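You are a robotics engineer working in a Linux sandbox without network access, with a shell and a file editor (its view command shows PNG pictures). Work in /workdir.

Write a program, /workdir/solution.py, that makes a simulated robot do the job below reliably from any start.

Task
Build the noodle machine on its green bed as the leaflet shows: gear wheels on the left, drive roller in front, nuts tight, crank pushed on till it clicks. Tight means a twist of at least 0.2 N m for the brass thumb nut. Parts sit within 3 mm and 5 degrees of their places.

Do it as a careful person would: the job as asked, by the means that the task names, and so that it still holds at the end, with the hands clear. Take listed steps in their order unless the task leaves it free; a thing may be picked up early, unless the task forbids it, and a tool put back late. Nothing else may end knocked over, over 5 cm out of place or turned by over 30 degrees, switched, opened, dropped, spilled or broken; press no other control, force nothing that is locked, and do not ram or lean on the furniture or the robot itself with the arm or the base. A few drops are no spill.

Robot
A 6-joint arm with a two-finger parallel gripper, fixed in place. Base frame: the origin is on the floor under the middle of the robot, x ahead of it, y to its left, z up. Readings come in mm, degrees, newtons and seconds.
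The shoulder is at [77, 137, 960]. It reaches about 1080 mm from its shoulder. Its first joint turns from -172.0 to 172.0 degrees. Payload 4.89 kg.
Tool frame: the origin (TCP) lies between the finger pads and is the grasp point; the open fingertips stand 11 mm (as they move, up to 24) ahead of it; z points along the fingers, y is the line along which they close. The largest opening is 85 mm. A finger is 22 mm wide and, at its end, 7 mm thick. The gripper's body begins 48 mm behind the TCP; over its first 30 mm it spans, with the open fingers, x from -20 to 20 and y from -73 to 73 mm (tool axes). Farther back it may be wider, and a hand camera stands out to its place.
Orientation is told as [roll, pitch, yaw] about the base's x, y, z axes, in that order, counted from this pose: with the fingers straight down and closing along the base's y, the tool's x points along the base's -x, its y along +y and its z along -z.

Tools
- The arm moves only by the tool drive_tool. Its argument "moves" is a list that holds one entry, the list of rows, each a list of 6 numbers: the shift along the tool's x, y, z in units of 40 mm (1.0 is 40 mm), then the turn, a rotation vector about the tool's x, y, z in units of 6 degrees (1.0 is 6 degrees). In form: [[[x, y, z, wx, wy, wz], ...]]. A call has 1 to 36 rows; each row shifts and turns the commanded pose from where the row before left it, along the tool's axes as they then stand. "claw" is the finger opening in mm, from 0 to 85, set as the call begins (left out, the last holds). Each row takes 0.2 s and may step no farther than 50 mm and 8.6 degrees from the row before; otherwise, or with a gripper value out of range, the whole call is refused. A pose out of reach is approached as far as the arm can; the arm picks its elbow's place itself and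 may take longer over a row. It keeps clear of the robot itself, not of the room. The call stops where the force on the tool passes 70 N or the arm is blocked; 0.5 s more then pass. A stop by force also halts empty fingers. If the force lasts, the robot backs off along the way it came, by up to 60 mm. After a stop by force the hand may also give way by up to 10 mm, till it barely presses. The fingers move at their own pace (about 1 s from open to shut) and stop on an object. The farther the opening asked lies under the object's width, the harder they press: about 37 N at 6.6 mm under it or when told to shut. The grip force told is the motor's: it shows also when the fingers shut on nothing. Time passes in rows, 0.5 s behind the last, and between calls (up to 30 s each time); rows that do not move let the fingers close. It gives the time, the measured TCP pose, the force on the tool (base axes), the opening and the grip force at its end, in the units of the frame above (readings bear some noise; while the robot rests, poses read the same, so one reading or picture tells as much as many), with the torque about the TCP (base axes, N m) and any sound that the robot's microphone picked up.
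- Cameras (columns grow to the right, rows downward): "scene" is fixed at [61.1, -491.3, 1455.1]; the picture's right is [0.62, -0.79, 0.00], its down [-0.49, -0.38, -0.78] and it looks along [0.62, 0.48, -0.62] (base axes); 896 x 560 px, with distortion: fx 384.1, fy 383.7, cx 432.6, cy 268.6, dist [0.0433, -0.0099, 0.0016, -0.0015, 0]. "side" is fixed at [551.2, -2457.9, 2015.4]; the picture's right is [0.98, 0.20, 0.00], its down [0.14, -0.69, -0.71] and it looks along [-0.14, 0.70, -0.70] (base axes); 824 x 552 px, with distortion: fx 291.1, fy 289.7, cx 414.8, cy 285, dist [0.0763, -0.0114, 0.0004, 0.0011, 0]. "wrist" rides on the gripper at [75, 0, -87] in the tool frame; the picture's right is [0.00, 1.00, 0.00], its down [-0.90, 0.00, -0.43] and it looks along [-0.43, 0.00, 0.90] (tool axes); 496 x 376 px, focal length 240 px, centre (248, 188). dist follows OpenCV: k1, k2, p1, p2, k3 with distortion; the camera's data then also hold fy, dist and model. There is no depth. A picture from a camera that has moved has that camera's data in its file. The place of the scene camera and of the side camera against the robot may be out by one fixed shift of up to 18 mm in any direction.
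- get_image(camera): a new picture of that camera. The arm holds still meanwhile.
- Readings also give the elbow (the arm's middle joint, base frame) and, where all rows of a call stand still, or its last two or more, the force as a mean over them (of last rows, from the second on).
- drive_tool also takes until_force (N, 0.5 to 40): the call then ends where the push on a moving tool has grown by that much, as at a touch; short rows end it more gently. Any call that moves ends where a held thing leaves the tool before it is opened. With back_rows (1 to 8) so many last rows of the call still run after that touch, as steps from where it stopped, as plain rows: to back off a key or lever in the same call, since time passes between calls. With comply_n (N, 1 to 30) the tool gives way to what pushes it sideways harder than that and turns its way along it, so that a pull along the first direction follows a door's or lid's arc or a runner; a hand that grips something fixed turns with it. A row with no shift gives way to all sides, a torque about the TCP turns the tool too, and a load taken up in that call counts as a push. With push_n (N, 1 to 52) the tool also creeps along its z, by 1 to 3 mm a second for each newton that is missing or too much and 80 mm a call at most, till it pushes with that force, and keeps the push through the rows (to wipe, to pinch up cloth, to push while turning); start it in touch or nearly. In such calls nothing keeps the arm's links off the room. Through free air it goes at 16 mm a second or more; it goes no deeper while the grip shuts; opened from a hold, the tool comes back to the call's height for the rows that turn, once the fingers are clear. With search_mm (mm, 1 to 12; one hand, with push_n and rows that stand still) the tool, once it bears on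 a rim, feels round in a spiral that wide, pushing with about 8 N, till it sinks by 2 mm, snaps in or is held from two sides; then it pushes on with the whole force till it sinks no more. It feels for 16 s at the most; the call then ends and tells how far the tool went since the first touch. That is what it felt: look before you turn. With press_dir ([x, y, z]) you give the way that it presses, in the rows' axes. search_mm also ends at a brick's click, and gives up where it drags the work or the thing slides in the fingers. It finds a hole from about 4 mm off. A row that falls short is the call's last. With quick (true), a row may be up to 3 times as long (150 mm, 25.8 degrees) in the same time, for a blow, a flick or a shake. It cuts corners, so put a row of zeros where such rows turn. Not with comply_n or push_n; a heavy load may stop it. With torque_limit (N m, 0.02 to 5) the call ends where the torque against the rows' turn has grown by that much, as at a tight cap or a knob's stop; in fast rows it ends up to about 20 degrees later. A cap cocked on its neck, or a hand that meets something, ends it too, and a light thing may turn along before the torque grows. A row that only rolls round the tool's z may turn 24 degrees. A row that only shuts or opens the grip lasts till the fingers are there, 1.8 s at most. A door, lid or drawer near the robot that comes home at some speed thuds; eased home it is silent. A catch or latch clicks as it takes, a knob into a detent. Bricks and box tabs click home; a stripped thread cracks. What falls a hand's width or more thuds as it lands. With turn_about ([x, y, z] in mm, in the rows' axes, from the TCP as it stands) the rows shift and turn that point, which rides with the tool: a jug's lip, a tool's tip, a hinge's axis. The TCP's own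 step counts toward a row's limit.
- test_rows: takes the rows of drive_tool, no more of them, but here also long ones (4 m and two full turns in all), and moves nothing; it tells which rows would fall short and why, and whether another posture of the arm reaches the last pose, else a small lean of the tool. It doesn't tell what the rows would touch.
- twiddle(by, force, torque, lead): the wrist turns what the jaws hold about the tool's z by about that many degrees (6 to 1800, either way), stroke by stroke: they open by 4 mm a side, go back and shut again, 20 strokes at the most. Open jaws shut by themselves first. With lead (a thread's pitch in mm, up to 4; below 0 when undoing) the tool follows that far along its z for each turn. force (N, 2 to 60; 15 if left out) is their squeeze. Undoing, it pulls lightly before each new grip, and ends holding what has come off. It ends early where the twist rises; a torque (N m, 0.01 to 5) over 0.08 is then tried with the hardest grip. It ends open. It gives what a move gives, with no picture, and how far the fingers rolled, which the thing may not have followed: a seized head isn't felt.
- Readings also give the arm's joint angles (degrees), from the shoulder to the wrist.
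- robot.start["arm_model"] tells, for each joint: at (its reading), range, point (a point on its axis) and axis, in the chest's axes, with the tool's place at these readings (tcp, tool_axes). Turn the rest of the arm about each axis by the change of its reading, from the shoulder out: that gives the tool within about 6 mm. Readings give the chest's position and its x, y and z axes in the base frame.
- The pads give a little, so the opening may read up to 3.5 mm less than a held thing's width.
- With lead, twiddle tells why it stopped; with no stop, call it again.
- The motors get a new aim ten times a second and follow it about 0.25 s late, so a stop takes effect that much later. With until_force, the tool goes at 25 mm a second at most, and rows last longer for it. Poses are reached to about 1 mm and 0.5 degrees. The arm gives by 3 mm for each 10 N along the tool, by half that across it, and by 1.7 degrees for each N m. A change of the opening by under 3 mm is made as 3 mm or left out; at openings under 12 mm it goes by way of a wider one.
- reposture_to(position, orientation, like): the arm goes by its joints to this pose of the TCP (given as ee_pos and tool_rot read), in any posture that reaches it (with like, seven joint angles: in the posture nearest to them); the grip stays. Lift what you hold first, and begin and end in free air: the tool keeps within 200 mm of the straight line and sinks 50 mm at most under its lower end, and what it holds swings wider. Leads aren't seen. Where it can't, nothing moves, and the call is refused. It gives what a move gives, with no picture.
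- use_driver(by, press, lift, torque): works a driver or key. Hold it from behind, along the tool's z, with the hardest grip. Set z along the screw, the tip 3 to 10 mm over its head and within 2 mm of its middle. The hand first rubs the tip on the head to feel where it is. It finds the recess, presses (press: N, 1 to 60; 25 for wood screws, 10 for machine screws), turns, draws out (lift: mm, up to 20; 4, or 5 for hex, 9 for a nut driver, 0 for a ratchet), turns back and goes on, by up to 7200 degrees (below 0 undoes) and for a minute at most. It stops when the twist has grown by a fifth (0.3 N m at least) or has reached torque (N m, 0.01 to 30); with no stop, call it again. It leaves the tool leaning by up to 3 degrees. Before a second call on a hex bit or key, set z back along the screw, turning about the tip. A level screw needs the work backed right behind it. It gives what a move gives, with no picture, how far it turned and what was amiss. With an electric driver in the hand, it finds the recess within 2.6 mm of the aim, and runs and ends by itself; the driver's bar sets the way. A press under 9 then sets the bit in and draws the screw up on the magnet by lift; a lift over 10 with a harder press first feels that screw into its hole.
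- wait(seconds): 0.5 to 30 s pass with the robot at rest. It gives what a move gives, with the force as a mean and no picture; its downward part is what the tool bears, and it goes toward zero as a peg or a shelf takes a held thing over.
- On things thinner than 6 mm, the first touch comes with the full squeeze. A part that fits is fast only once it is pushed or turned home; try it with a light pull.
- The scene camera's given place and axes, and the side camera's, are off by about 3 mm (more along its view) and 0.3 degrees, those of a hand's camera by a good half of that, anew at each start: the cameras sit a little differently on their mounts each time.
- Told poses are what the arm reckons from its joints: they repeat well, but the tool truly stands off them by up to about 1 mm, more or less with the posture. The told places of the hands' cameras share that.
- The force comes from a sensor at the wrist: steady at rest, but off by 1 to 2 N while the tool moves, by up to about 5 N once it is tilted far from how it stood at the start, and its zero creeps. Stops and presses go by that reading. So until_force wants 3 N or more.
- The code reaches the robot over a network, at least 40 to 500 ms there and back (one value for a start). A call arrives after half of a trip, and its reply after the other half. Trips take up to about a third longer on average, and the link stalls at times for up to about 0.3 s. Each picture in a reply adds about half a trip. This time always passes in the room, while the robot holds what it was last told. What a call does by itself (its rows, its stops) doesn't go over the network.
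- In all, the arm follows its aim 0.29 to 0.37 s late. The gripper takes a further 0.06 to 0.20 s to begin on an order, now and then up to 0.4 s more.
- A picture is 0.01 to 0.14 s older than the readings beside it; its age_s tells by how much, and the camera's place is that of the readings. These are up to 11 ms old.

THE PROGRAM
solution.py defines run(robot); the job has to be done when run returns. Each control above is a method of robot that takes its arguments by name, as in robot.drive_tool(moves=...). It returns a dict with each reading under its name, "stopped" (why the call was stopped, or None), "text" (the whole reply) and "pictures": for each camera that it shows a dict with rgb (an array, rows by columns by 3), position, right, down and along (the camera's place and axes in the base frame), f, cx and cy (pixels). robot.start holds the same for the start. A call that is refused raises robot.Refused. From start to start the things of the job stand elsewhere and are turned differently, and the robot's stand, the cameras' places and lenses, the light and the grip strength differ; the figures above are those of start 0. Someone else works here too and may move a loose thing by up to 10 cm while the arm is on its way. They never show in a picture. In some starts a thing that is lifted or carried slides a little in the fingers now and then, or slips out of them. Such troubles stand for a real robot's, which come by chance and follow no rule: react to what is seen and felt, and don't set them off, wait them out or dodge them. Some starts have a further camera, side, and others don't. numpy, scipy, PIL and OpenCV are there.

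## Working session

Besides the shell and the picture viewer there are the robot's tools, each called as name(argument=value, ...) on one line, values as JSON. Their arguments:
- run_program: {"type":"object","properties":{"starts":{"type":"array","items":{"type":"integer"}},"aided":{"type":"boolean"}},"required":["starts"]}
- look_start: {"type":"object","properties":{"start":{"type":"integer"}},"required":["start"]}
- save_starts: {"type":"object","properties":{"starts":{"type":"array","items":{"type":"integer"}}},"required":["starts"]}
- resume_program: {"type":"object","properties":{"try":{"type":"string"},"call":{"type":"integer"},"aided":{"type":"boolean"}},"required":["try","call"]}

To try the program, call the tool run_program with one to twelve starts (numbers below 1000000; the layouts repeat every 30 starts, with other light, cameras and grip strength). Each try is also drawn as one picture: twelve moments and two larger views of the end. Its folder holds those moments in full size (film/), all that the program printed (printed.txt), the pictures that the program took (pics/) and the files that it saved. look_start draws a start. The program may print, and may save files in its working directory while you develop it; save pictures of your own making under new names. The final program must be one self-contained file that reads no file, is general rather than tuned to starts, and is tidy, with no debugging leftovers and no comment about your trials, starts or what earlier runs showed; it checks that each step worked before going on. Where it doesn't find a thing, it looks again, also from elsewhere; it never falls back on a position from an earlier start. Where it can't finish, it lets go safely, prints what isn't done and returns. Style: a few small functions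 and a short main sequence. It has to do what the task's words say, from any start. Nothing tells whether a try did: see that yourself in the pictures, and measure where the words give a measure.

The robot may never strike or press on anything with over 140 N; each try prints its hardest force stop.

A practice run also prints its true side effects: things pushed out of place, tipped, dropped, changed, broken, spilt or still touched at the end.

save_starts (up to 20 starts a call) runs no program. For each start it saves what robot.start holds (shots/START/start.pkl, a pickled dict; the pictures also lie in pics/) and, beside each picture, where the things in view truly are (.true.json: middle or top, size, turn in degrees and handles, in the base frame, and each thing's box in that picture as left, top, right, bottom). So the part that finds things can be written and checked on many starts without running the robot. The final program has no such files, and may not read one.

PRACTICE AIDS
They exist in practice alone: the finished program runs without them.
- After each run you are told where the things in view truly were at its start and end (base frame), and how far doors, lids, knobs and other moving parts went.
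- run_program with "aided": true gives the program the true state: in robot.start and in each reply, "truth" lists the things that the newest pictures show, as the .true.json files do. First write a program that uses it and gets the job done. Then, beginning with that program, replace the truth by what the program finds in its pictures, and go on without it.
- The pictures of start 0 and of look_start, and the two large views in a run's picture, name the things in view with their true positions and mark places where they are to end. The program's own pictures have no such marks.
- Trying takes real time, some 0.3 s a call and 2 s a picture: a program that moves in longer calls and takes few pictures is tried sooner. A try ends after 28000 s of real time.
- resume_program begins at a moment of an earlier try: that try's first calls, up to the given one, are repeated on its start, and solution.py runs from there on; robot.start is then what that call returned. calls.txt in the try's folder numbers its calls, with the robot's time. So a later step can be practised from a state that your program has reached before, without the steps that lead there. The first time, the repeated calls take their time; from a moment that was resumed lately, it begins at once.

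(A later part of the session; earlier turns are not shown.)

```bash
cd /workdir && cat src/c_view.py src/d_search.py
```

```text
# ---------------------------------------------------------------- pictures

MOUNT = shift(75.3, 0, -87) @ turn(y=-25.47) @ turn(z=90)


class View:
    """A picture of the hand camera, with the tool's pose and the things that may hide others."""

    def __init__(self, picture, correction):
        self.told = np.eye(4)
        self.told[:3, :3] = Rotation.from_matrix(
            np.transpose([picture[key] for key in ("right", "down", "along")])).as_matrix()
        self.told[:3, 3] = picture["position"]
        self.pose, self.tool = self.told @ correction, self.told @ inv(MOUNT)
        self.focal, self.centre = picture["f"], np.array([picture["cx"], picture["cy"]]) - 0.5
        self.rgb = cv2.GaussianBlur(picture["rgb"].astype(np.float32), (0, 0), 0.6)
        self.things = []

    def project(self, points):
        local = (points - self.pose[:3, 3]) @ self.pose[:3, :3]
        return local[..., :2] / np.maximum(local[..., 2:], 1.0) * self.focal + self.centre

    def inside(self, pixels, border=3):
        return np.all((pixels > border) & (pixels < np.array(self.rgb.shape[1::-1]) - 1 - border), axis=-1)

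    def sample(self, pixels):
        return cv2.remap(self.rgb, pixels.astype(np.float32), None, cv2.INTER_CUBIC,
                         borderMode=cv2.BORDER_REPLICATE)

    def shows(self, points, own=None):
        """Which points are in the picture and behind none of the known things, but for their own."""
        shown = self.inside(self.project(points))
        for shape, pose in self.things:
            if shown.any() and not (own and shape is own[0] and norm(pose[:3, 3] - own[1][:3, 3]) < 12):
                back = inv(pose)
                shown[shown] = ~shape.hides(apply(back, points[shown]), apply(back, self.pose[:3, 3]), -0.8)
        return shown

    def outline(self, shape, pose):
        """The visible edge points of a shape (own frame), their pixels and their normals."""
        eye = apply(inv(pose), self.pose[:3, 3])
        points, tangents = shape.edges(eye)
        keep = ~shape.hides(points, eye)
        keep[keep] = self.shows(apply(pose, points[keep]), (shape, pose))
        points, tangents = points[keep], tangents[keep]
        pixels = self.project(apply(pose, points))
        along = unit(self.project(apply(pose, points + 0.1 * tangents)) - pixels)
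        return points, pixels, along[:, ::-1] * (-1, 1)

    def find_edges(self, pixels, normals, reach, rising=False):
        """How far along each normal the most likely edge lies, and how clear it is (0 to 1)."""
        if not len(pixels):
            return np.zeros(0), np.zeros(0)
        steps = np.arange(-reach - 1, reach + 1.1, 0.5)
        lines = pixels[:, None] + steps[:, None] * normals[:, None]
        along = (normals[:, ::-1] * (-1, 1))[:, None]
        before, on, after = (self.sample(lines + side * along) for side in (-1.2, 0, 1.2))
        colours = (before + on + after) / 3
        crooked = ((after - before)[:, 2:-2] ** 2).mean(axis=-1) / 2.4 ** 2
        change = colours[:, 2:] - colours[:, :-2]
        slope = change.mean(axis=-1).clip(min=0) if rising else norm(change, axis=-1) / np.sqrt(3)
        left, peak, right = slope[:, :-2], slope[:, 1:-1], slope[:, 2:]
        offsets = steps[2:-2] + 0.25 * (right - left) / np.maximum(2 * peak - left - right, 1e-3)
        clear = np.where((peak >= left) & (peak > right), peak ** 2 / (peak ** 2 + 2 * crooked + 16), 0)
        merit = clear * peak ** 0.3 / (1 + (offsets / reach) ** 2)
        best = np.arange(len(pixels)), merit.argmax(axis=1)
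        return np.where(clear[best] > 0, offsets[best], 0), clear[best]


def settle(place, sigmas, reaches=(6, 4, 3, 2, 1.5, 1.5)):
    """Finds the parameters that lay edge models on the edges in pictures.

    place(parameters) yields (view, shape, pose) for every model in every picture, and sigmas
    says how far each parameter is expected from zero. Also returns the share of the visible
    edge points that found an edge, and their number.
    """
    sigmas = np.array(sigmas, float)
    values = np.zeros(len(sigmas))
    for reach in reaches:
        models = list(place(values))
        outlines = [view.outline(shape, pose) for view, shape, pose in models]
        offsets, clear = np.hstack([view.find_edges(pixels, normals, reach, shape.gleaming)
                                    for (view, shape, _), (_, pixels, normals) in zip(models, outlines)])

        def moved(trial):
            return np.concatenate([((view.project(apply(pose, points)) - pixels) * normals).sum(axis=1)
                                   for (view, _, pose), (points, pixels, normals) in zip(place(trial), outlines)])

        slopes = np.transpose([moved(values + step) * 100 for step in np.eye(len(values)) / 100])
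        change = np.zeros(len(values))
        for _ in range(6):
            weights = clear / (1 + ((offsets - slopes @ change) / (0.25 * reach)) ** 2) ** 2
            change = np.linalg.solve(slopes.T * weights @ slopes + np.diag(sigmas ** -2.0),
                                     slopes.T @ (weights * offsets) - values / sigmas ** 2)
        values = values + change
    found = clear * (np.abs(offsets - slopes @ change) < 0.8)
    return values, found.sum() / max(len(found), 1), len(found)



# ---------------------------------------------------------------- finding things

CELL, BINS = 2.5, 12
UPRIGHT, ASKEW = (8, 8, 0.5, 0.01, 0.01, 6), (8, 8, 8, 8, 8, 8)
TILTS = [(0, 0), (0, 10), (0, -10), (0, 20), (0, -20), (18, 0), (-18, 0)]


class Thing:
    def __init__(self, kind, pose):
        self.kind, self.shape, self.pose = kind, kind.shape, pose


def table_colour(views):
    """The colour of the table's top: the most common grey in the pictures."""
    colours = np.vstack([view.rgb[:240:4, ::4].reshape(-1, 3) for view in views]).clip(min=0) + 4
    tint = np.log(colours[:, ::2] / colours[:, 1:2])
    return np.median(colours[(norm(tint, axis=1) < 0.2) & (colours[:, 1] > 70)], axis=0)


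def likeness(colours, white, kind):
    """How well colours suit a kind of part, from 0 to 1."""
    logs = np.log((colours.clip(min=0) + 4) / white)
    traits = np.stack([logs[..., 0] - logs[..., 1], logs[..., 2] - logs[..., 1], logs.mean(axis=-1)], axis=-1)
    beyond = np.maximum(kind.colour[0] - traits, traits - kind.colour[1]).clip(min=0) / (0.05, 0.05, 0.2)
    return np.exp(-(beyond ** 2).sum(axis=-1)).astype(np.float32)


class Plan:
    """A picture as it looks laid on level planes, on a square grid round a centre."""

    def __init__(self, view, centre, radius):
        self.view, self.levels = view, {}
        ticks = np.arange(-radius - 130, radius + 131, CELL)
        self.grid = np.stack(np.meshgrid(ticks + centre[0], ticks + centre[1]), axis=-1)
        self.rim = int(130 / CELL)

    def level(self, z):
        """The colours at height z, and for each direction how much they look like an edge."""
        z = 4 * round(z / 4)
        if z not in self.levels:
            pixels = self.view.project(np.dstack([self.grid, np.full(self.grid.shape[:2], z)]))
            colours = self.view.sample(pixels) * self.view.inside(pixels)[..., None]
            dx, dy = (cv2.Sobel(colours, cv2.CV_32F, *order) / 8 for order in ((1, 0), (0, 1)))
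            xx, xy, yy = (dx * dx).mean(axis=2), (dx * dy).mean(axis=2), (dy * dy).mean(axis=2)
            edges = []
            for angle in np.arange(BINS) * np.pi / BINS:
                c, s = float(np.cos(angle)), float(np.sin(angle))
                across = xx * s * s - 2 * xy * s * c + yy * c * c
                edge = across / (4 * (xx + yy) - 3 * across + 16)
                edge = (edge + cv2.dilate(edge, np.ones((3, 3)))) / 2
                edges.append(edge - 0.6 * cv2.blur(edge, (11, 11)))
            self.levels[z] = colours, edges
        return self.levels[z]

    def shifted(self, image, offset):
        x, y = np.rint(offset[:2] / CELL).astype(int).clip(-self.rim, self.rim) + self.rim
        size = len(image) - 2 * self.rim
        return image[y:y + size, x:x + size]

    def sweep(self, kind, rest, white, count):
        """The poses at which the top edges and the colour of a kind of part fit best, with their scores."""
        rest = shift(z=TABLE) @ rest
        points, tangents = top_edges(kind.shape, rest)
        spots = apply(rest, kind.spots)
        suits = likeness(self.level(spots[:, 2].mean())[0], white, kind)
        period = kind.period if rest[2, 2] > 0.9 else 360
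        yaws = np.arange(0, period or 1, 400 / np.ptp(points[:, :2], axis=0).max())
        best = np.zeros(self.shifted(suits, np.zeros(2)).shape, np.float32)
        best_yaw = best.copy()
        for yaw in yaws:
            bins = np.rint((heading(tangents.T) + yaw) * BINS / 180).astype(int) % BINS
            score = sum(self.shifted(self.level(p[2])[1][k], p) for p, k in zip(apply(turn(z=yaw), points), bins))
            score *= sum(self.shifted(suits, p) for p in apply(turn(z=yaw), spots)) / len(spots) / len(points)
            best_yaw[score > best] = yaw
            best = np.maximum(best, score)
        rows, columns = np.nonzero((best == cv2.dilate(best, np.ones((7, 7)))) & (best > 0.1))
        order = np.argsort(-best[rows, columns])[:count]
        return [(best[r, c], shift(*self.grid[r + self.rim, c + self.rim]) @ turn(z=best_yaw[r, c]) @ rest)
                for r, c in zip(rows[order], columns[order])]


def top_edges(shape, rest):
    """Some sixty points of the level edges that show from anywhere above a thing at rest."""
    back = inv(rest)
    points, tangents = shape.edges(apply(back, (0.1, 0.1, 1e5)), every=True)
    tangents = tangents @ rest[:3, :3].T
    keep = np.abs(tangents[:, 2]) < 0.5
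    for i, j in CORNERS:
        keep &= ~shape.hides(points, apply(back, (2e4 * i, 2e4 * j, 1e5)), 1.0)
    every = np.flatnonzero(keep)[::max(1, keep.sum() // 60)]
    return apply(rest, points[every]), tangents[every]


def level(pose):
    """The pose at the same place with the base's axes."""
    return shift(*pose[:3, 3])


def fit(views, things, sigmas=UPRIGHT, reaches=(4, 3, 2, 1.5), frame=None):
    """The move of a group of things that fits the pictures best, and how sure that is, from 0 to 1.

    The sigmas count along and about the axes of frame, else of the base, at the first thing.
    """
    frame = level(things[0].pose) if frame is None else frame
    local = [(thing.shape, inv(frame) @ thing.pose) for thing in things]
    step, share, count = settle(
        lambda step: [(view, shape, frame @ nudge(step) @ pose) for view in views for shape, pose in local],
        sigmas, reaches)
    enough = 0.3 * len(things[0].shape.edges(1e3 * EZ, every=True)[0])
    return frame @ nudge(step) @ inv(frame), share * min(1.0, count / enough)


def locate(views, kind, guess, white, sigmas=UPRIGHT, reaches=(4, 3, 2, 1.5)):
    """How sure it is, by edges and colour, that a part lies near a guess, and its pose."""
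    views = [view for view in views if view.shows(apply(guess, kind.spots)).mean() > 0.3]
    views = sorted(views, key=lambda view: norm(view.pose[:3, 3] - guess[:3, 3]))[:4]
    if not views:
        return 0.0, guess
    move, sure = fit(views, [Thing(kind, guess)], sigmas, reaches)
    spots = apply(move @ guess, kind.spots)
    colours = np.vstack([view.sample(view.project(spots)[None])[0][view.shows(spots)] for view in views])
    return sure * min(1.0, 1.4 * likeness(colours, white, kind).sum() / max(len(colours), 1)), move @ guess


def surest(findings):
    return max(findings, key=lambda finding: finding[0], default=(0.0, None))


def around(pose, size):
    """The pose and its four level neighbours."""
    return [pose @ shift(x * size, y * size) for x, y in ((0, 0), (1, 0), (-1, 0), (0, 1), (0, -1))]


def level_axes(pose):
    """The two axes of a pose that are nearest to level, laid level."""
    return [unit(pose[:3, axis] * (1, 1, 0)) for axis in sorted(np.argsort(np.abs(pose[2, :3]))[:2])]


def rivals(kind, pose):
    """Further poses to start a fit from: long edges slide along themselves, and a wall's foot passes for a rim."""
    (u, v), ticks = level_axes(pose), range(-20, 21, 5)
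    return [shift(*a * u + b * v) @ pose for a in ticks for b in ticks if kind.shape.gleaming or not a * b]


def likeliest(attempt, guess, others):
    """The outcome of a fit from a guess, unless that is in doubt and one from another pose is clearly surer."""
    first = attempt(guess)
    if first[0] > 0.72:
        return first
    second = surest(map(attempt, others))
    return second if second[0] > max(first[0] + 0.08, 0.42) else first


def best_first(findings):
    return sorted(findings, key=lambda finding: -finding[0])


def search(views, spots, kinds, white, radius=180):
    """Likely poses of parts that stand as in the kit, round the spots that the views were aimed at."""
    guesses = []
    for view, spot in zip(views, spots):
        plan = Plan(view, spot, radius)
        for kind in kinds:
            guesses += [(kind, guess) for _, guess in plan.sweep(kind, kind.rests[0], white, kind.count + 2)
                        if all(norm(between(guess, other) / (1, 1, 1, 1, 1, 2)) > 4
                               for same, other in guesses if same is kind)]
    return best_first((*locate(views, kind, guess, white), kind) for kind, guess in guesses)


def search_fallen(views, spots, kind, white):
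    """Likely poses of a part that may lie any way, also propped on other things."""
    guesses, findings = [], []
    for view, spot in zip(views, spots):
        plan = Plan(view, spot, 200)
        guesses += [(score, pose, view) for lift, rest in itertools.product(range(0, 111, 22), kind.rests)
                    for score, pose in plan.sweep(kind, shift(z=lift) @ rest, white, kind.count + 1)
                    if view.shows(apply(pose, kind.spots)).mean() > 0.5]
    for _, pose, view in best_first(guesses)[:14]:
        middle, (u, v) = apply(pose, kind.shape.middle), level_axes(pose)
        for nearer, (roll, pitch) in itertools.product((-11, 0, 11), TILTS):
            place = middle + nearer * unit(view.pose[:3, 3] - middle)
            guess = shift(*place) @ turn(*roll * u + pitch * v) @ shift(*-middle) @ pose
            findings.append((*locate(views, kind, guess, white, ASKEW, (6, 4, 2, 1.5)), kind))
    return best_first(findings)
```

```bash
cd /workdir && cat src/e_arm.py src/f_bench.py
```

```text
# ---------------------------------------------------------------- the arm

JOINTS = [0, 1, 3, 4, 5, 6]
LINK = 56


class Kinematics:
    """The arm's joints, for telling ahead what is in reach and where the links go."""

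    def __init__(self, start):
        model = start["arm_model"]
        self.home, self.axes = np.array(model["at"])[JOINTS], unit(np.array(model["axis"])[JOINTS])
        self.points = np.array(model["point"])[JOINTS] + start["chest position"]
        self.limits = np.array(model["range"])[JOINTS] + (5, -5)
        self.limits[2, 0], self.limits[4] = 14, (25, 155)
        self.tool = shift(*np.add(model["tcp"], start["chest position"]))
        self.tool[:3, :3] = Rotation.from_matrix(np.transpose(model["tool_axes"])).as_matrix()

    def forward(self, joints):
        """The tool's pose, and a point and the axis of each joint."""
        pose, points, axes = np.eye(4), [], []
        for point, axis, angle in zip(self.points, self.axes, joints - self.home):
            points.append(apply(pose, point))
            axes.append(pose[:3, :3] @ axis)
            pose = pose @ shift(*point) @ turn(*axis * angle) @ shift(*-point)
        return pose @ self.tool, np.array(points), np.array(axes)

    def bearing(self, point):
        return heading(point[:2] - self.points[0, :2])

    def solve(self, pose):
        """The joint angles for a pose of the tool, or None if it is out of reach."""
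        first = self.bearing(pose[:3, 3]) - 12
        joints = np.array([first, 20, 90, 110, 90, (first - heading(-pose[:3, 0]) + 180) % 360 - 180])
        for _ in range(25):
            now, points, axes = self.forward(joints)
            error = (between(now, pose).reshape(2, 3) @ now[:3, :3].T).ravel()
            if norm(error) < 0.01:
                joints[5] = (joints[5] + 180) % 360 - 180
                return joints if np.all((joints > self.limits[:, 0]) & (joints < self.limits[:, 1])) else None
            slopes = np.r_[np.radians(np.cross(axes, now[:3, 3] - points)).T, axes.T]
            step = np.linalg.lstsq(slopes, error, rcond=None)[0]
            joints = joints + step * min(1, 25 / np.abs(step).max())
        return None

    def links(self, joints):
        """Points along the forearm and the wrist; the links are up to LINK thick round them."""
        tool, points, _ = self.forward(joints)
        chain = [*points[2:], apply(tool, (0, 0, -190))]
        return np.vstack([np.linspace(a, b, 16) for a, b in zip(chain, chain[1:])])


def waypoints(start, goal, step):
    """Poses on the straight way between two poses, each within one row's reach of the last."""
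    way = between(start, goal)
    count = int(max(norm(way[:3]) / step, norm(way[3:]) / 7.5)) + 1
    return [start @ nudge(way * (index + 1) / count) for index in range(count)]


class Arm:
    """Moves the tool to poses, and keeps track of the pose that it was last told."""

    def __init__(self, robot):
        self.robot, self.kinematics = robot, Kinematics(robot.start)
        self.correction, self.bias = np.eye(4), np.zeros(3)
        self.heard, self.grasp = "", 0.0
        self.read(robot.start)
        self.aim = self.pose

    def read(self, reply):
        self.reply, self.width, self.joints = reply, reply["width"], np.array(reply["joint angles"])[JOINTS]
        self.force = np.array(reply.get("mean force", reply["wrist_force"]), float)
        self.heard += "".join(line for line in reply["text"].splitlines() if line.startswith("heard"))
        self.pose = shift(*reply["ee_pos"] + self.bias)
        self.pose[:3, :3] = Rotation.from_euler("xyz", reply["tool_rot"], degrees=True).as_matrix() @ DOWN[:3, :3]

    def drive(self, poses, still=2, **options):
        """Goes through the poses and rests; returns why it was stopped, if it was."""
        way = [self.aim, *poses]
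        rows = [between(a, b) / (40, 40, 40, 6, 6, 6) for a, b in zip(way, poses)] + [np.zeros(6)] * still
        for first in range(0, len(rows), 36):
            self.read(self.robot.drive_tool(moves=[np.array(rows[first:first + 36]).tolist()], **options))
            if self.width < 0.6 * self.grasp:
                self.aim, self.grasp = self.pose, 0.0
                raise Trouble("a part has slipped out of the fingers")
            if self.reply["stopped"]:
                self.aim = self.pose
                return self.reply["stopped"]
        self.aim = way[-1]
        return None

    def follow(self, poses, **options):
        """Goes through poses in free air, where the reading also tells how far the arm sags."""
        stopped = self.drive(poses, **options)
        if stopped:
            raise Trouble(f"the arm was stopped: {stopped}")
        drift = between(self.aim, self.pose)
        if np.abs(drift / (1, 1, 1, 0.6, 0.6, 0.6)).max() > 1:
            self.aim = self.pose

    def move(self, goal, step=35.0, **options):
        self.follow(waypoints(self.aim, goal, step), **options)

    def align(self, goal, reach=0.0):
        """Moves to a pose as closely as the arm can, for a point that lies reach ahead of the TCP."""
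        for _ in range(3):
            self.move(goal, 10)
            error = between(goal @ shift(z=reach), self.pose @ shift(z=reach))
            if np.abs(error / (0.5, 0.5, 0.8, 0.45, 0.45, 0.45)).max() < 1:
                return
            self.aim = self.aim @ nudge(0.8 * between(self.aim, self.pose))

    def touch(self, goal, force, gentle=(0.0, 0.0)):
        """Moves straight towards a pose, the first and last gentle mm slowly; tells whether a push ended that."""
        start, way = self.aim, between(self.aim, goal)
        length = max(norm(way[:3]), 0.01)
        marks = [0.0]
        while marks[-1] < length:
            slow = marks[-1] < gentle[0] or marks[-1] + 4 > length - gentle[1]
            marks.append(min(length, marks[-1] + (1.3 if slow else 5)))
        if not self.drive([start @ nudge(way * mark / length) for mark in marks[1:]], until_force=force):
            return False
        self.aim = start @ nudge(way * np.clip(between(start, self.pose)[:3] @ way[:3] / length ** 2, 0, 1))
        return True

    def short_of(self, goal, way):
        """How far the tool is from a pose, along a way."""
        return (goal[:3, 3] - self.pose[:3, 3]) @ way

    def sink(self, goal, gentle, slack):
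        """Touches on towards a pose, more firmly where it sticks; tells whether the tool came within slack."""
        way, force = unit(goal[:3, 3] - self.aim[:3, 3]), 6
        for _ in range(6):
            before = self.short_of(goal, way)
            if not self.touch(goal, force, gentle) or self.short_of(goal, way) < slack:
                return True
            debug("touched", force, before, self.short_of(goal, way), self.force)
            if force > 10 and before - self.short_of(goal, way) < 1.5:
                break
            force = min(force + 3, 12)
        return False

    def press(self, way, force, **options):
        """Pushes along a way with a force."""
        self.drive([], still=6, push_n=force, press_dir=(way @ self.aim[:3, :3]).tolist(), **options)
        self.aim = self.pose

    def twiddle(self, **options):
        """Turns what is between the fingers; tells whether the twist rose to the torque."""
        self.read(self.robot.twiddle(**options))
        self.aim = self.pose
        debug("twiddle", self.reply["text"].split("\n")[-3:])
        return "torque asked" in str(self.reply["stopped"])

    def claw(self, width):
        self.grasp = 0.0
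        self.drive([], still=1, claw=width)

    def look(self):
        view = View(self.robot.get_image(camera="wrist")["pictures"]["wrist"], self.correction)
        view.things = [(jaws_shape(round(self.width)), view.tool)]
        change = 0.5 * (view.tool[:3, 3] - self.pose[:3, 3])
        self.bias = self.bias + change
        self.aim, self.pose = shift(*change) @ self.aim, shift(*change) @ self.pose
        return view



# ---------------------------------------------------------------- the bench

SURVEY = [(230, -90), (0, -90), (-230, -90), (-260, 110), (-260, 290), (0, 150), (230, 130)]
SURE = 0.48


def hand(tool, width, load=None):
    """The placed shapes of the hand and of its load."""
    return [(jaws_shape(round(width)), tool), (WRIST, tool)] + ([(load.shape, tool @ load.pose)] if load else [])


class Bench:
    """What stands where on the table, and how the hand gets round it."""

    def __init__(self, arm):
        self.arm, self.white = arm, None
        self.bed = self.leaflet = self.rack = None
        self.loose, self.built = [], []
        self.held, self.spots, self.last_seen = None, [], {}
        self.stances = itertools.cycle([(370, 0), (330, 40), (330, -40), (290, 0)])

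    def things(self, but=()):
        return [thing for thing in (self.bed, self.leaflet, self.rack, *self.loose, *self.built)
                if thing and thing not in but]

    def room(self, pieces, but=()):
        """How near placed shapes come to the table and the things on it."""
        gaps = [apply(pose, shape.cloud)[:, 2].min() - TABLE + 4 for shape, pose in pieces]
        return min(gaps + [gap(piece, (thing.shape, thing.pose)) for piece in pieces for thing in self.things(but)])

    def clearance(self, tool, width, but=(), load=None):
        """How near the arm, the hand and its load come to things; below 0 if the pose can't be taken."""
        joints = self.arm.kinematics.solve(tool)
        if joints is None:
            return -100.0
        links = self.arm.kinematics.links(joints)
        gaps = [links[:, 2].min() - TABLE - 60]
        gaps += [thing.shape.distance(apply(inv(thing.pose), links), 90) for thing in self.things(self.loose)]
        return min(min(gaps) - LINK, self.room(hand(tool, width, load), but))

    def crossing(self, goal, bulge):
        """Poses that lead from the hand to a goal, on a level curve that bulges to one side."""
        kinematics, start = self.arm.kinematics, self.arm.aim
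        a, b, way = self.arm.joints, kinematics.solve(goal), goal[:3, 3] - start[:3, 3]
        if b is None:
            raise Trouble("a place is out of reach")
        count = int(max((norm(way[:2]) + 2 * abs(bulge)) / 34, np.abs(b - a).sum() / 12)) + 1
        poses = []
        for share in np.arange(1, count) / count:
            poses.append(kinematics.forward(a + share * (b - a))[0])
            poses[-1][:3, 3] = start[:3, 3] + share * way + bulge * np.sin(np.pi * share) * unit(np.cross(EZ, way))
            poses[-1][2, 3] = min(start[2, 3], goal[2, 3])
        return [start, *poses, goal]

    def safe_height(self, pose, width):
        """How high the tool has to be at a place to clear all things, also parts that were not seen there."""
        lowest = min(apply(place, shape.cloud)[:, 2].min() for shape, place in hand(pose, width, self.held))
        best = -np.inf, 0
        for rise in max(0, TABLE + 66 - lowest) + np.arange(0, 300, 12):
            room = self.clearance(shift(z=rise) @ pose, width, load=self.held)
            if room > best[0] + 1:
                best = room, rise
            if room > 14:
                break
        return pose[2, 3] + best[1]

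    def route(self, goal, bulge, width):
        """The least clearance on a way to a goal that goes no higher than it has to, and that way."""
        poses = self.crossing(goal, bulge)
        heights = np.array([self.safe_height(pose, width) for pose in poses])
        heights = np.minimum(np.maximum.accumulate(heights), np.maximum.accumulate(heights[::-1])[::-1])
        inner = np.r_[0, heights[1:-1], 0]
        heights = np.max([heights, np.roll(inner, 1), np.roll(inner, -1)], axis=0)
        poses = [shift(z=height - pose[2, 3]) @ pose for height, pose in zip(heights, poses)]
        return min(self.clearance(pose, width, load=self.held) for pose in poses[1:]), poses

    def travel(self, goal, **options):
        """Takes the hand over everything to a goal."""
        best = 0.0, None
        for bulge in (0, 80, -80, 160, -160):
            best = max(best, self.route(goal, bulge, options.get("claw", self.arm.width)), key=lambda route: route[0])
            if best[0] > 10:
                break
        if best[0] < 12 or bulge: debug("travel", best[0], bulge, best[1] and np.array([p[2, 3] for p in best[1]]).round())
        if best[1] is None:
            raise Trouble("there is no free way to a place")
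        corners = [self.arm.aim, *best[1], goal]
        self.arm.follow([pose for a, b in zip(corners, corners[1:]) if norm(between(a, b)) > 0.05
                         for pose in waypoints(a, b, 38)], **options)

    def viewpoint(self, target, distance, yaw=None):
        """A free pose of the tool from which the camera sees a point from above."""
        bearing = self.arm.kinematics.bearing(target)
        for lean, more, swing in itertools.product((0, 10, 20, 30, 40), (0, 40), (0, -30, 30)):
            tool = turn(z=(bearing if yaw is None else yaw) + swing) @ turn(y=-lean) @ DOWN
            tool = shift(*target - apply(tool @ MOUNT, (0, -0.12 * distance, distance + more))) @ tool
            if self.clearance(tool, 85) > 15:
                return tool
        raise Trouble("there is no free view of a place")

    def look_at(self, target, distance, yaw=None):
        self.travel(self.viewpoint(np.array(target, float), distance, yaw), claw=85)
        return self.arm.look()

    def screened(self, views, but=()):
        """The views, told which known things may hide others in them."""
        for view in views:
            view.things[1:] = [(thing.shape, thing.pose) for thing in self.things(but)]
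        return views

    def find_bed(self):
        """Looks over the table from high up, in several directions if need be."""
        for bearing in (0, -35, 35, -70, 70):
            self.travel(turn(z=bearing) @ shift(540, 0, 1200) @ DOWN, claw=85)
            view = self.arm.look()
            self.white = table_colour([view])
            for sure, pose, _ in search([view], [apply(turn(z=bearing), (620, 0, 0))], [BED], self.white, 420)[:1]:
                if sure > 0.55:
                    away = pose[:2, 1] @ pose[:2, 3] > 0
                    self.bed = Thing(BED, pose if away else pose @ turn(z=180))
                    return
        raise Trouble("the green bed is not to be seen")

    def calibrate(self):
        """Looks at the bed from several sides, to learn its pose and how the camera sits."""
        bed, pads = self.bed.pose, pads_shape()
        views = [self.look_at(apply(bed, (0, 0, 45)), 270, heading(bed[:3, 1]) + swing)
                 for swing in (90, 30, -30, -90)]
        bare = [copy.copy(view) for view in views]
        for view in bare:
            view.things = []

        def place(values):
            for view, twin in zip(views, bare):
                view.pose = twin.pose = view.told @ nudge(values[:6])
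                yield view, BED.shape, bed @ nudge(values[6:])
                yield twin, pads, view.tool

        values, share, _ = settle(place, (2, 2, 2, 0.2, 0.2, 0.2, 8, 8, 1, 0.01, 0.01, 5), (8, 6, 4, 3, 2, 1.5, 1.5))
        if share < 0.5:
            raise Trouble("the bed does not show clearly")
        self.arm.correction, self.bed.pose = nudge(values[:6]), bed @ nudge(values[6:])
        self.white = table_colour(views)
        debug("cal", values[:6], share, self.bed.pose[:3, 3], heading(self.bed.pose[:3, 1]), self.white, self.arm.bias)

    def missing(self):
        """The kinds of part of which not all are accounted for."""
        known = [thing.kind for thing in (*self.loose, *self.built, self.held) if thing]
        return [kind for kind in KIT if known.count(kind) < kind.count]

    def at_hand(self, kind):
        return [thing for thing in self.loose if thing.kind is kind]

    def find_leaflet(self, views):
        guesses = [self.bed.pose @ shift(x, y, -14) for x in range(-20, 200, 12) for y in (240, 256, 272)]
        sure, pose = surest(locate(views, LEAFLET, guess, self.white, reaches=(6, 3, 1.5)) for guess in guesses)
        debug("leaflet", sure, (inv(self.bed.pose) @ pose)[:3, 3])
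        if sure > 0.3:
            self.leaflet = Thing(LEAFLET, pose)

    def find_rack(self, views, spots):
        """Finds the rack by a comb in it, and with it the rollers and combs in their slots."""
        findings = []
        for _, comb, _ in search(views, spots, [COMB], self.white)[:3]:
            for (_, y, z), yaw in itertools.product(RACK_SLOTS[:2], (0, 180)):
                pose = comb @ turn(z=yaw) @ shift(0, -y, -z)
                group = [Thing(RACK, pose), *(Thing(kind, pose @ shift(0, y, z)) for kind, y, z in RACK_SLOTS)]
                near = sorted(views, key=lambda view: norm(view.pose[:3, 3] - pose[:3, 3]))[:3]
                move, sure = fit(near, group)
                findings.append((sure, [Thing(thing.kind, move @ thing.pose) for thing in group]))
        sure, group = surest(findings)
        debug("rack", np.sort([f[0] for f in findings]))
        if sure > 0.42:
            self.rack = group[0]
            self.loose += group[1:]

    def take_stock(self, views, findings, sigmas):
        """Adds the findings of missing parts that stand clear of other things and bear a closer fit."""
        for sure, pose, kind in findings:
            least = SURE * kind.clarity
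            if sure > 0.7 * least and kind in self.missing() and self.is_clear(kind, pose):
                closer = [locate(self.screened(views), kind, guess, self.white, sigmas, (2, 1.5, 1.5))
                          for guess in around(pose, 3) + rivals(kind, pose)]
                sure, pose = surest(finding for finding in closer if self.is_clear(kind, finding[1]))
                debug("found", kind.name, sure, *([pose[:3, 3], heading(pose[:3, 0]), pose[2, :3]] if sure else []))
                if sure > least:
                    self.loose.append(Thing(kind, pose))
                    if sigmas is ASKEW: snap(views[0], self.loose[-1:])

    def is_clear(self, kind, pose):
        return self.room([(kind.shape, pose)], [self.rack]) > -3

    def hunt(self, views, spots, kind):
        """Looks in the views for missing parts that stand as in the kit, and for one of a kind that may have fallen."""
        count = len(self.at_hand(kind))
        self.take_stock(views, search(self.screened(views), spots, self.missing(), self.white), UPRIGHT)
        if kind in self.missing() and len(self.at_hand(kind)) == count:
            findings = search_fallen(self.screened(views), spots, kind, self.white)
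            self.take_stock(views, [finding for finding in findings if self.is_clear(kind, finding[1])][:5], ASKEW)

    def survey(self, kind=None):
        """Looks over the whole table for all that is not accounted for, each time from other sides."""
        distance, swing = next(self.stances)
        spots = [apply(self.bed.pose, (x, y, 0)) for x, y in SURVEY]
        views = self.screened([self.look_at(spot, distance, self.arm.kinematics.bearing(spot) + swing)
                               for spot in spots])
        if not self.leaflet:
            self.find_leaflet(views)
        if not self.rack:
            self.find_rack(views, spots)
        self.hunt(views, spots, kind)
        self.spots = self.spots or [(a.pose[:2, 3] + b.pose[:2, 3]) / 2
                                    for a, b in itertools.combinations_with_replacement(self.loose, 2)]

    def look_round(self, spot, kind):
        """Looks from two sides at a spot, for parts that have left their places or have come to lie there."""
        spot = np.r_[spot[:2], TABLE + 10]
        views = [self.look_at(spot, 340, self.arm.kinematics.bearing(spot) + swing) for swing in (-35, 35)]
        for view in views:
            self.update(view, 450)
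        self.hunt(views, [spot, spot], kind)

    def racked(self):
        """The parts that lie in the slots of the rack."""
        slots = [(kind, self.rack.pose @ shift(0, y, z)) for kind, y, z in RACK_SLOTS] if self.rack else []
        return [thing for thing in self.loose
                if any(kind is thing.kind and norm(between(slot, thing.pose)[:3]) < 2.5 for kind, slot in slots)]

    def update(self, view, reach=330):
        """Checks the loose things that show in a view; those that have gone are forgotten."""
        racked = self.racked()
        if racked and view.shows(np.array([thing.pose[:3, 3] + 20 * EZ for thing in racked])).any():
            move, sure = fit(self.screened([view]), [self.rack, *racked], (2, 2, .5, .01, .01, 1))
            debug("rack", sure, between(self.rack.pose, move @ self.rack.pose))
            for thing in (self.rack, *racked) if sure > 0.4 else ():
                thing.pose = move @ thing.pose
        for thing in list(self.loose):
            self.screened([view], [thing])
            near = norm(thing.pose[:3, 3] - view.pose[:3, 3]) < reach
            if near and view.shows(apply(thing.pose, thing.shape.cloud)).mean() > 0.75:
                sigmas = (0.3, 0.3, 0.2, 0.01, 0.01, 0.2) if thing in racked else (3, 3, 0.3, 0.01, 0.01, 3)
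                sure, pose = likeliest(lambda guess: locate([view], thing.kind, guess, self.white, sigmas, (3, 2, 1.5)),
                                       thing.pose, [] if thing in racked else rivals(thing.kind, thing.pose))
                debug("  see", thing.kind.name, sure, between(thing.pose, pose)[[0, 1, 2, 5]])
                if sure > SURE - 0.15:
                    thing.pose = pose
                elif thing not in racked:
                    self.loose.remove(thing)
                    self.last_seen[thing.kind] = thing.pose[:3, 3]
        snap(view, self.loose)

    def open_spots(self):
        """Clear spots on the table between the places of the kit's parts, the roomiest first."""
        taken, spots = np.vstack([apply(thing.pose, thing.shape.cloud)[:, :2] for thing in self.things()]), []
        for room, spot in best_first((norm(taken - spot, axis=1).min(), spot) for spot in self.spots):
            if room > 22 and all(norm(spot - other) > 30 for other in spots):
                spots.append(spot)
        return spots[:14]

    def free_places(self, kind, rest):
        """Poses in which a part could be left: in the rack, on its rails (a comb rights itself there), or at rest."""
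        slots = [self.rack.pose @ shift(0, y, z) for same, y, z in RACK_SLOTS if same is kind and self.rack]
        if kind is COMB:
            slots += [self.rack.pose @ shift(0, y, 47.5) @ turn(x=tilt) for y in (-18, -60, 20) for tilt in (54, -54)]
        if slots:
            return [place for slot in slots for place in either_way(slot) if self.is_clear(kind, place)]
        rest = shift(*-apply(rest, kind.shape.middle) * (1, 1, 0)) @ rest
        places = [shift(*spot, TABLE) @ turn(z=yaw) @ rest for spot in self.open_spots() for yaw in range(0, 360, 30)]
        return (place for place in places if self.room([(kind.shape, shift(z=8) @ place)]) > 8)
```

```bash
cd /workdir && cat src/g_jobs.py; cat src/z_main.py; cat exp_full.py; cat exp_drop2.py
```

```text
# ---------------------------------------------------------------- the leaflet's steps

class Grip:
    """A pose of the tool in a part's frame, with the fingertips depth beyond a point.

    The less usual a grip is, the more it costs. With a tilt, the hand comes in rolled by that
    much more, and the part swings into line as the fingers close.
    """

    def __init__(self, point, width, yaw, lean=0, roll=0, cost=0.0, spare=10, depth=0, tilt=0):
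        self.width, self.opening = width, min(width + spare, 85)
        self.tool, self.start = (shift(*point) @ turn(z=yaw) @ turn(x=angle) @ turn(y=-lean) @ DOWN
                                 @ shift(z=depth - fingertip(width)) for angle in (roll, roll + tilt))
        self.cost = cost + abs(lean) / 15 + abs(tilt) / 6


def across(z, width, offsets=(0,), leans=(0,), cost=0.0, spare=10):
    """Grips across a long part."""
    return [Grip((x, 0, z), width, yaw, lean, cost=cost + abs(x) / 10, spare=spare)
            for x, yaw, lean in itertools.product(offsets, (0, 180), leans)]


def by_wall(side, distance, z, offsets, leans, cost=0.0, slope=0.0, depth=0, tilts=(0,)):
    """Grips on the wall of a vessel that faces a side, and on the wall opposite."""
    return [Grip(apply(turn(z=side + half), (x, -distance, z)), 3, side + half + 90 - 90 * hand, lean, hand * slope,
                 cost + abs(x) / 10, 13, depth, hand * tilt)
            for half, x, hand, lean, tilt in itertools.product((0, 180), offsets, (1, -1), leans, tilts)]


def all_round(axis, width, points):
    """Grips that close along y, z or any level axis, from every side: for turning a part over."""
    ways = {"y": [(0, 0), (180, 0)], "z": [(0, 90), (0, -90)], "any": [(yaw, 0) for yaw in range(0, 360, 30)]}[axis]
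    return [Grip(point, width, yaw, lean, roll) for point, (yaw, roll), lean
            in itertools.product(points, ways, range(0, 360, 15))]


def block_pinches(height):
    return all_round("y", 20, [(0, 0, height / 2)]) + all_round("z", height, [(0, 0, height / 2)])


class Job:
    """A part's way into the machine.

    The seats are poses of the part that all count as its place, and it comes to them against
    the direction out. It is guided from entry before its seat on, and slides freely till stop
    before it. Where the fingers have no room, it may be let go up to fall before its seat.
    It counts as in place within play of where it slides to.
    """

    def __init__(self, name, kind, seats, grips, entry, fall=0.0, stop=0.0, out=EZ, play=3.0):
        self.name, self.kind, self.seats, self.out = name, kind, seats, out
        self.entry, self.fall, self.stop, self.play = entry, fall, stop, play
        self.grips = sorted(grips, key=lambda grip: grip.cost)

    def before(self, seat, distance):
        return shift(*self.out * distance) @ seat


def post_jobs(kind, z, grips, fall=0.0):
    return [Job(f"{name} {kind.name}", kind, either_way(shift(side * POST_X, 0, z) @ turn(z=90)), grips,
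                POST_TOP - z, fall) for name, side in (("left", -1), ("right", 1))]


def roller_job(name, kind, y, z, radius, tilt):
    grips = [grip for depth in (7, 4.5) for grip in across(-depth, 2 * radius, cost=(7 - depth) / 2)]
    return Job(f"{name} {kind.name}", kind, [shift(0, y, z) @ turn(x=tilt)], grips, 11, 1.5)


def comb_job(name, y):
    return Job(f"{name} noodle comb", COMB, either_way(shift(0, y, 44)), across(0.5, 6, spare=8), 11, 18)


def nut_job(name, i, j):
    seats = [shift(i * POST_X, j * POST_Y, 109) @ turn(z=yaw) for yaw in range(0, 360, 90)]
    return Job(f"{name} thumb nut", NUT, seats, NUT_GRIPS, 14, 8, 8)


def block_grips(height):
    return across(height - 22, 20, (0, -10, 10, -20, 20), (0, -15, 15, -30))


SHAFT = shift(79.5, -18.5, 89)
PAN_GRIPS = by_wall(0, 68, 10.5, (0, -15, 15), (0, -10)) + by_wall(90, 52.5, 7, (0, -15, 15), (0, 15, -15, 30), 1)
BAR_GRIPS = (across(3, 20, (0, -10, 10, -20, 20), (0, -15, 15, -30))
             + [Grip((0, 0, 15 + abs(lean) / 6), 8, yaw, lean, cost=4.5)
                for yaw in (0, 90, 180, 270) for lean in (0, 12, -12)])
HOPPER_GRIPS = (across(26, 55, (0, -25, 25), range(0, 51, 10), spare=14)
                + by_wall(90, 52.3, 34, (0,), range(-45, 46, 9), 2, depth=8)
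                + by_wall(0, 23.3, 33, (0, -25, 25), range(0, 41, 10), 2, 21.5, 7.5, (0, 7, 14)))
NUT_GRIPS = [Grip((0, 0, 2.5), 25, yaw) for yaw in range(0, 360, 30)]
CRANK_GRIPS = [Grip((22, 30, -4 * side), 8, side * yaw, lean, 90 - 90 * side, cost=2 * (yaw < 0))
               for side, yaw, lean in itertools.product((1, -1), (90, -90), (0, -15, 15, -30, 30))]
PINCHES = {CHEEK: block_pinches(55), BLOCK: block_pinches(40),
           BAR: all_round("y", 20, [(0, 0, 7)]) + all_round("z", 14, [(-22, 0, 7), (22, 0, 7)]),
           NUT: all_round("any", 25, [(0, 0, 10)]), COMB: all_round("z", 29, [(0, y, -4) for y in (-2, 2)])}

JOBS = [Job("flour pan", PAN, either_way(shift()), PAN_GRIPS, 7, play=2.0),
        *post_jobs(CHEEK, 0, block_grips(55)),
        roller_job("back", GROOVED, 13.5, 49, 12.5, 0), roller_job("front", GROOVED, -13.5, 49, 12.5, 50),
        comb_job("back", 31), comb_job("front", -31),
        *post_jobs(BLOCK, 55, block_grips(40)),
        roller_job("back", SMOOTH, 18.5, 89, 17.5, 0), roller_job("front", DRIVE, -18.5, 89, 17.5, 45),
        *post_jobs(BAR, 95, BAR_GRIPS, 12),
        nut_job("back left", -1, 1), nut_job("front right", 1, -1),
        nut_job("back right", 1, 1), nut_job("front left", -1, -1),
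        Job("dough hopper", HOPPER, either_way(shift(z=109)), HOPPER_GRIPS, 11),
        Job("crank", CRANK, [SHAFT @ turn(x=roll) for roll in (15, 30, 45, 135, 150, 165)], CRANK_GRIPS,
            16, 6, 0, EX)]
GRIPS = {job.kind: job.grips + PINCHES.get(job.kind, []) for job in JOBS}


def is_steep(tool):
    """Whether the fingers point down and close about level, as they must on the table."""
    return tool[2, 2] < -0.6 and abs(tool[2, 1]) < 0.45


def onward_grips(kind, rest):
    """The grips by which a part at rest can be taken to the machine, or turned nearer to upright."""
    better = list(itertools.takewhile(lambda way: abs(way[2, 3] - rest[2, 3]) + abs(way[2, 2] - rest[2, 2]) > 0.01,
                                      kind.ways))
    grips = [grip for grip in GRIPS[kind] if is_steep(rest @ grip.tool)]
    turning = [grip for grip in grips if any(is_steep(way @ grip.tool) for way in better)]
    return (turning or grips)[:12]


import sys, os, pickle, json, time, traceback
np.set_printoptions(suppress=True,precision=2,linewidth=200)
LOG=None; CALLS=[0]; SN=[0]
def debug(*a):
    print(f'[{CALLS[0]}]',*[np.round(x,2) if isinstance(x,(float,np.ndarray,np.floating)) else x for x in a], file=LOG or sys.stdout, flush=True)
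def snap(view,things):
    if LOG is None: return
    im=cv2.resize((255*(view.rgb[:,:,::-1].clip(0,255)/255)**0.75).astype(np.uint8),None,fx=2,fy=2,interpolation=cv2.INTER_CUBIC)
    for t in things:
        p,px,n=view.outline(t.shape,t.pose); o,c=view.find_edges(px,n,1.5)
        for q,oo,cc in zip(px,o,c):
            cv2.circle(im,tuple(int(v) for v in ((q+0.5)*32-8)),12,(0,255,0) if cc>0.4 and abs(oo)<0.8 else (0,0,255),-1,cv2.LINE_AA,4)
    SN[0]+=1; cv2.imwrite(f's{CALLS[0]:03d}_{SN[0]:03d}.jpg',im[::-1,::-1])
class Counted:
    def __init__(self,robot): self.r=robot; self.start=robot.start; self.Refused=robot.Refused
    def __getattr__(self,n):
        f=getattr(self.r,n)
        def g(**k):
            CALLS[0]+=1; r=f(**k)
            with open('replies.txt','a') as o: print(f'[{CALLS[0]}]',n,{a:b for a,b in k.items() if a!='moves'},len(k.get('moves',[[]])[0]),r['text'].replace('\n',' | '),file=o)
            return r
        return g
KINDS={k.name:k for k in KIT+[BED,RACK,LEAFLET]}
def save(b):
    P=lambda t:t and (t.kind.name,t.pose)
    pickle.dump(dict(start={k:v for k,v in b.start.items() if k!='pictures'},arm=(b.arm.correction,b.arm.bias,b.arm.aim),white=b.white,one=[P(t) for t in (b.bed,b.leaflet,b.rack,b.held)],loose=[P(t) for t in b.loose],built=[P(t) for t in b.built],calls=CALLS[0]),open(f'state{CALLS[0]}.pkl','wb'))
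    debug('SAVED')
def restore(robot,f):
    d=pickle.load(open(f,'rb')); now=robot.start; robot.start=d['start']; arm=Arm(robot); b=Fitter(arm); b.start=d['start']
    arm.correction,arm.bias,arm.aim=d['arm']
    if 'ee_pos' in now:
        arm.read(now); assert norm(between(arm.aim,arm.pose))<3,'replay differs'
    else: arm.pose=arm.aim; arm.width=85; arm.joints=arm.kinematics.solve(arm.aim)
    T=lambda p:p and Thing(KINDS[p[0]],p[1])
    b.white=d['white']; b.bed,b.leaflet,b.rack,b.held=map(T,d['one']); b.loose=list(map(T,d['loose'])); b.built=list(map(T,d['built'])); CALLS[0]=d['calls']
    return b
def run(robot):
    global LOG
    LOG=open('log.txt','w'); fresh='arm_model' in robot.start and robot.start.get('t',0)<0.1; robot=Counted(robot); t0=time.time()
    try:
        exec(open('/workdir/exp.py').read(),dict(globals(),robot=robot,fresh=fresh))
    except Exception:
        traceback.print_exc(file=LOG); print(traceback.format_exc()[-300:])
    print('real',round(time.time()-t0))
b=Fitter(Arm(robot)); b.start=robot.start
b.find_bed(); b.calibrate(); b.survey(); save(b)
for job in JOBS:
    debug('=====',job.name); b.complete(job); save(b)
debug('ALL DONE'); print('ALL DONE')
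class Dropper(Fitter):
    def bring(b,job,seat):
        if job in b.drops:
            b.drops.remove(job); goal=b.aim_at(job,seat,job.entry+13); arm=b.arm
            route=max((b.route(goal,x,arm.width) for x in (0,80,-80)),key=lambda r:min(r[0],10))[1]; corners=[arm.aim,*route]
            way=[p for a,c in zip(corners,corners[1:]) if b.far(a,c) for p in b.wp(a,c,38)]
            k=min(b.rng.integers(5,11),len(way)-2); arm.follow(way[:k]); w=arm.width; arm.grasp=0.0
            arm.drive(way[k:k+2],claw=min(85,w+14)); arm.claw(0)
            b.dbg('DROPPED',job.name,(arm.pose@b.held.pose)[:3,3],arm.width,'on bed' if b.on_bed(arm.pose@b.held.pose) else '')
            raise b.T('a part has slipped out of the fingers')
        b.base.bring(b,job,seat)
b=Dropper(Arm(robot)); b.start=robot.start; b.base=Fitter; b.T=Trouble; b.dbg=debug; b.wp=waypoints; b.far=lambda a,c:norm(between(a,c))>0.05
b.find_bed(); b.calibrate(); b.survey(); save(b)
b.rng=np.random.default_rng(int(abs(b.arm.correction[0,3])*1e6))
b.drops=[JOBS[i] for i in b.rng.choice(19,5,replace=False)]; debug('NOTE drops',[j.name for j in JOBS if j in b.drops])
for job in JOBS:
    debug('=====',job.name); b.complete(job); save(b)
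debug('ALL DONE'); print('ALL DONE')
```

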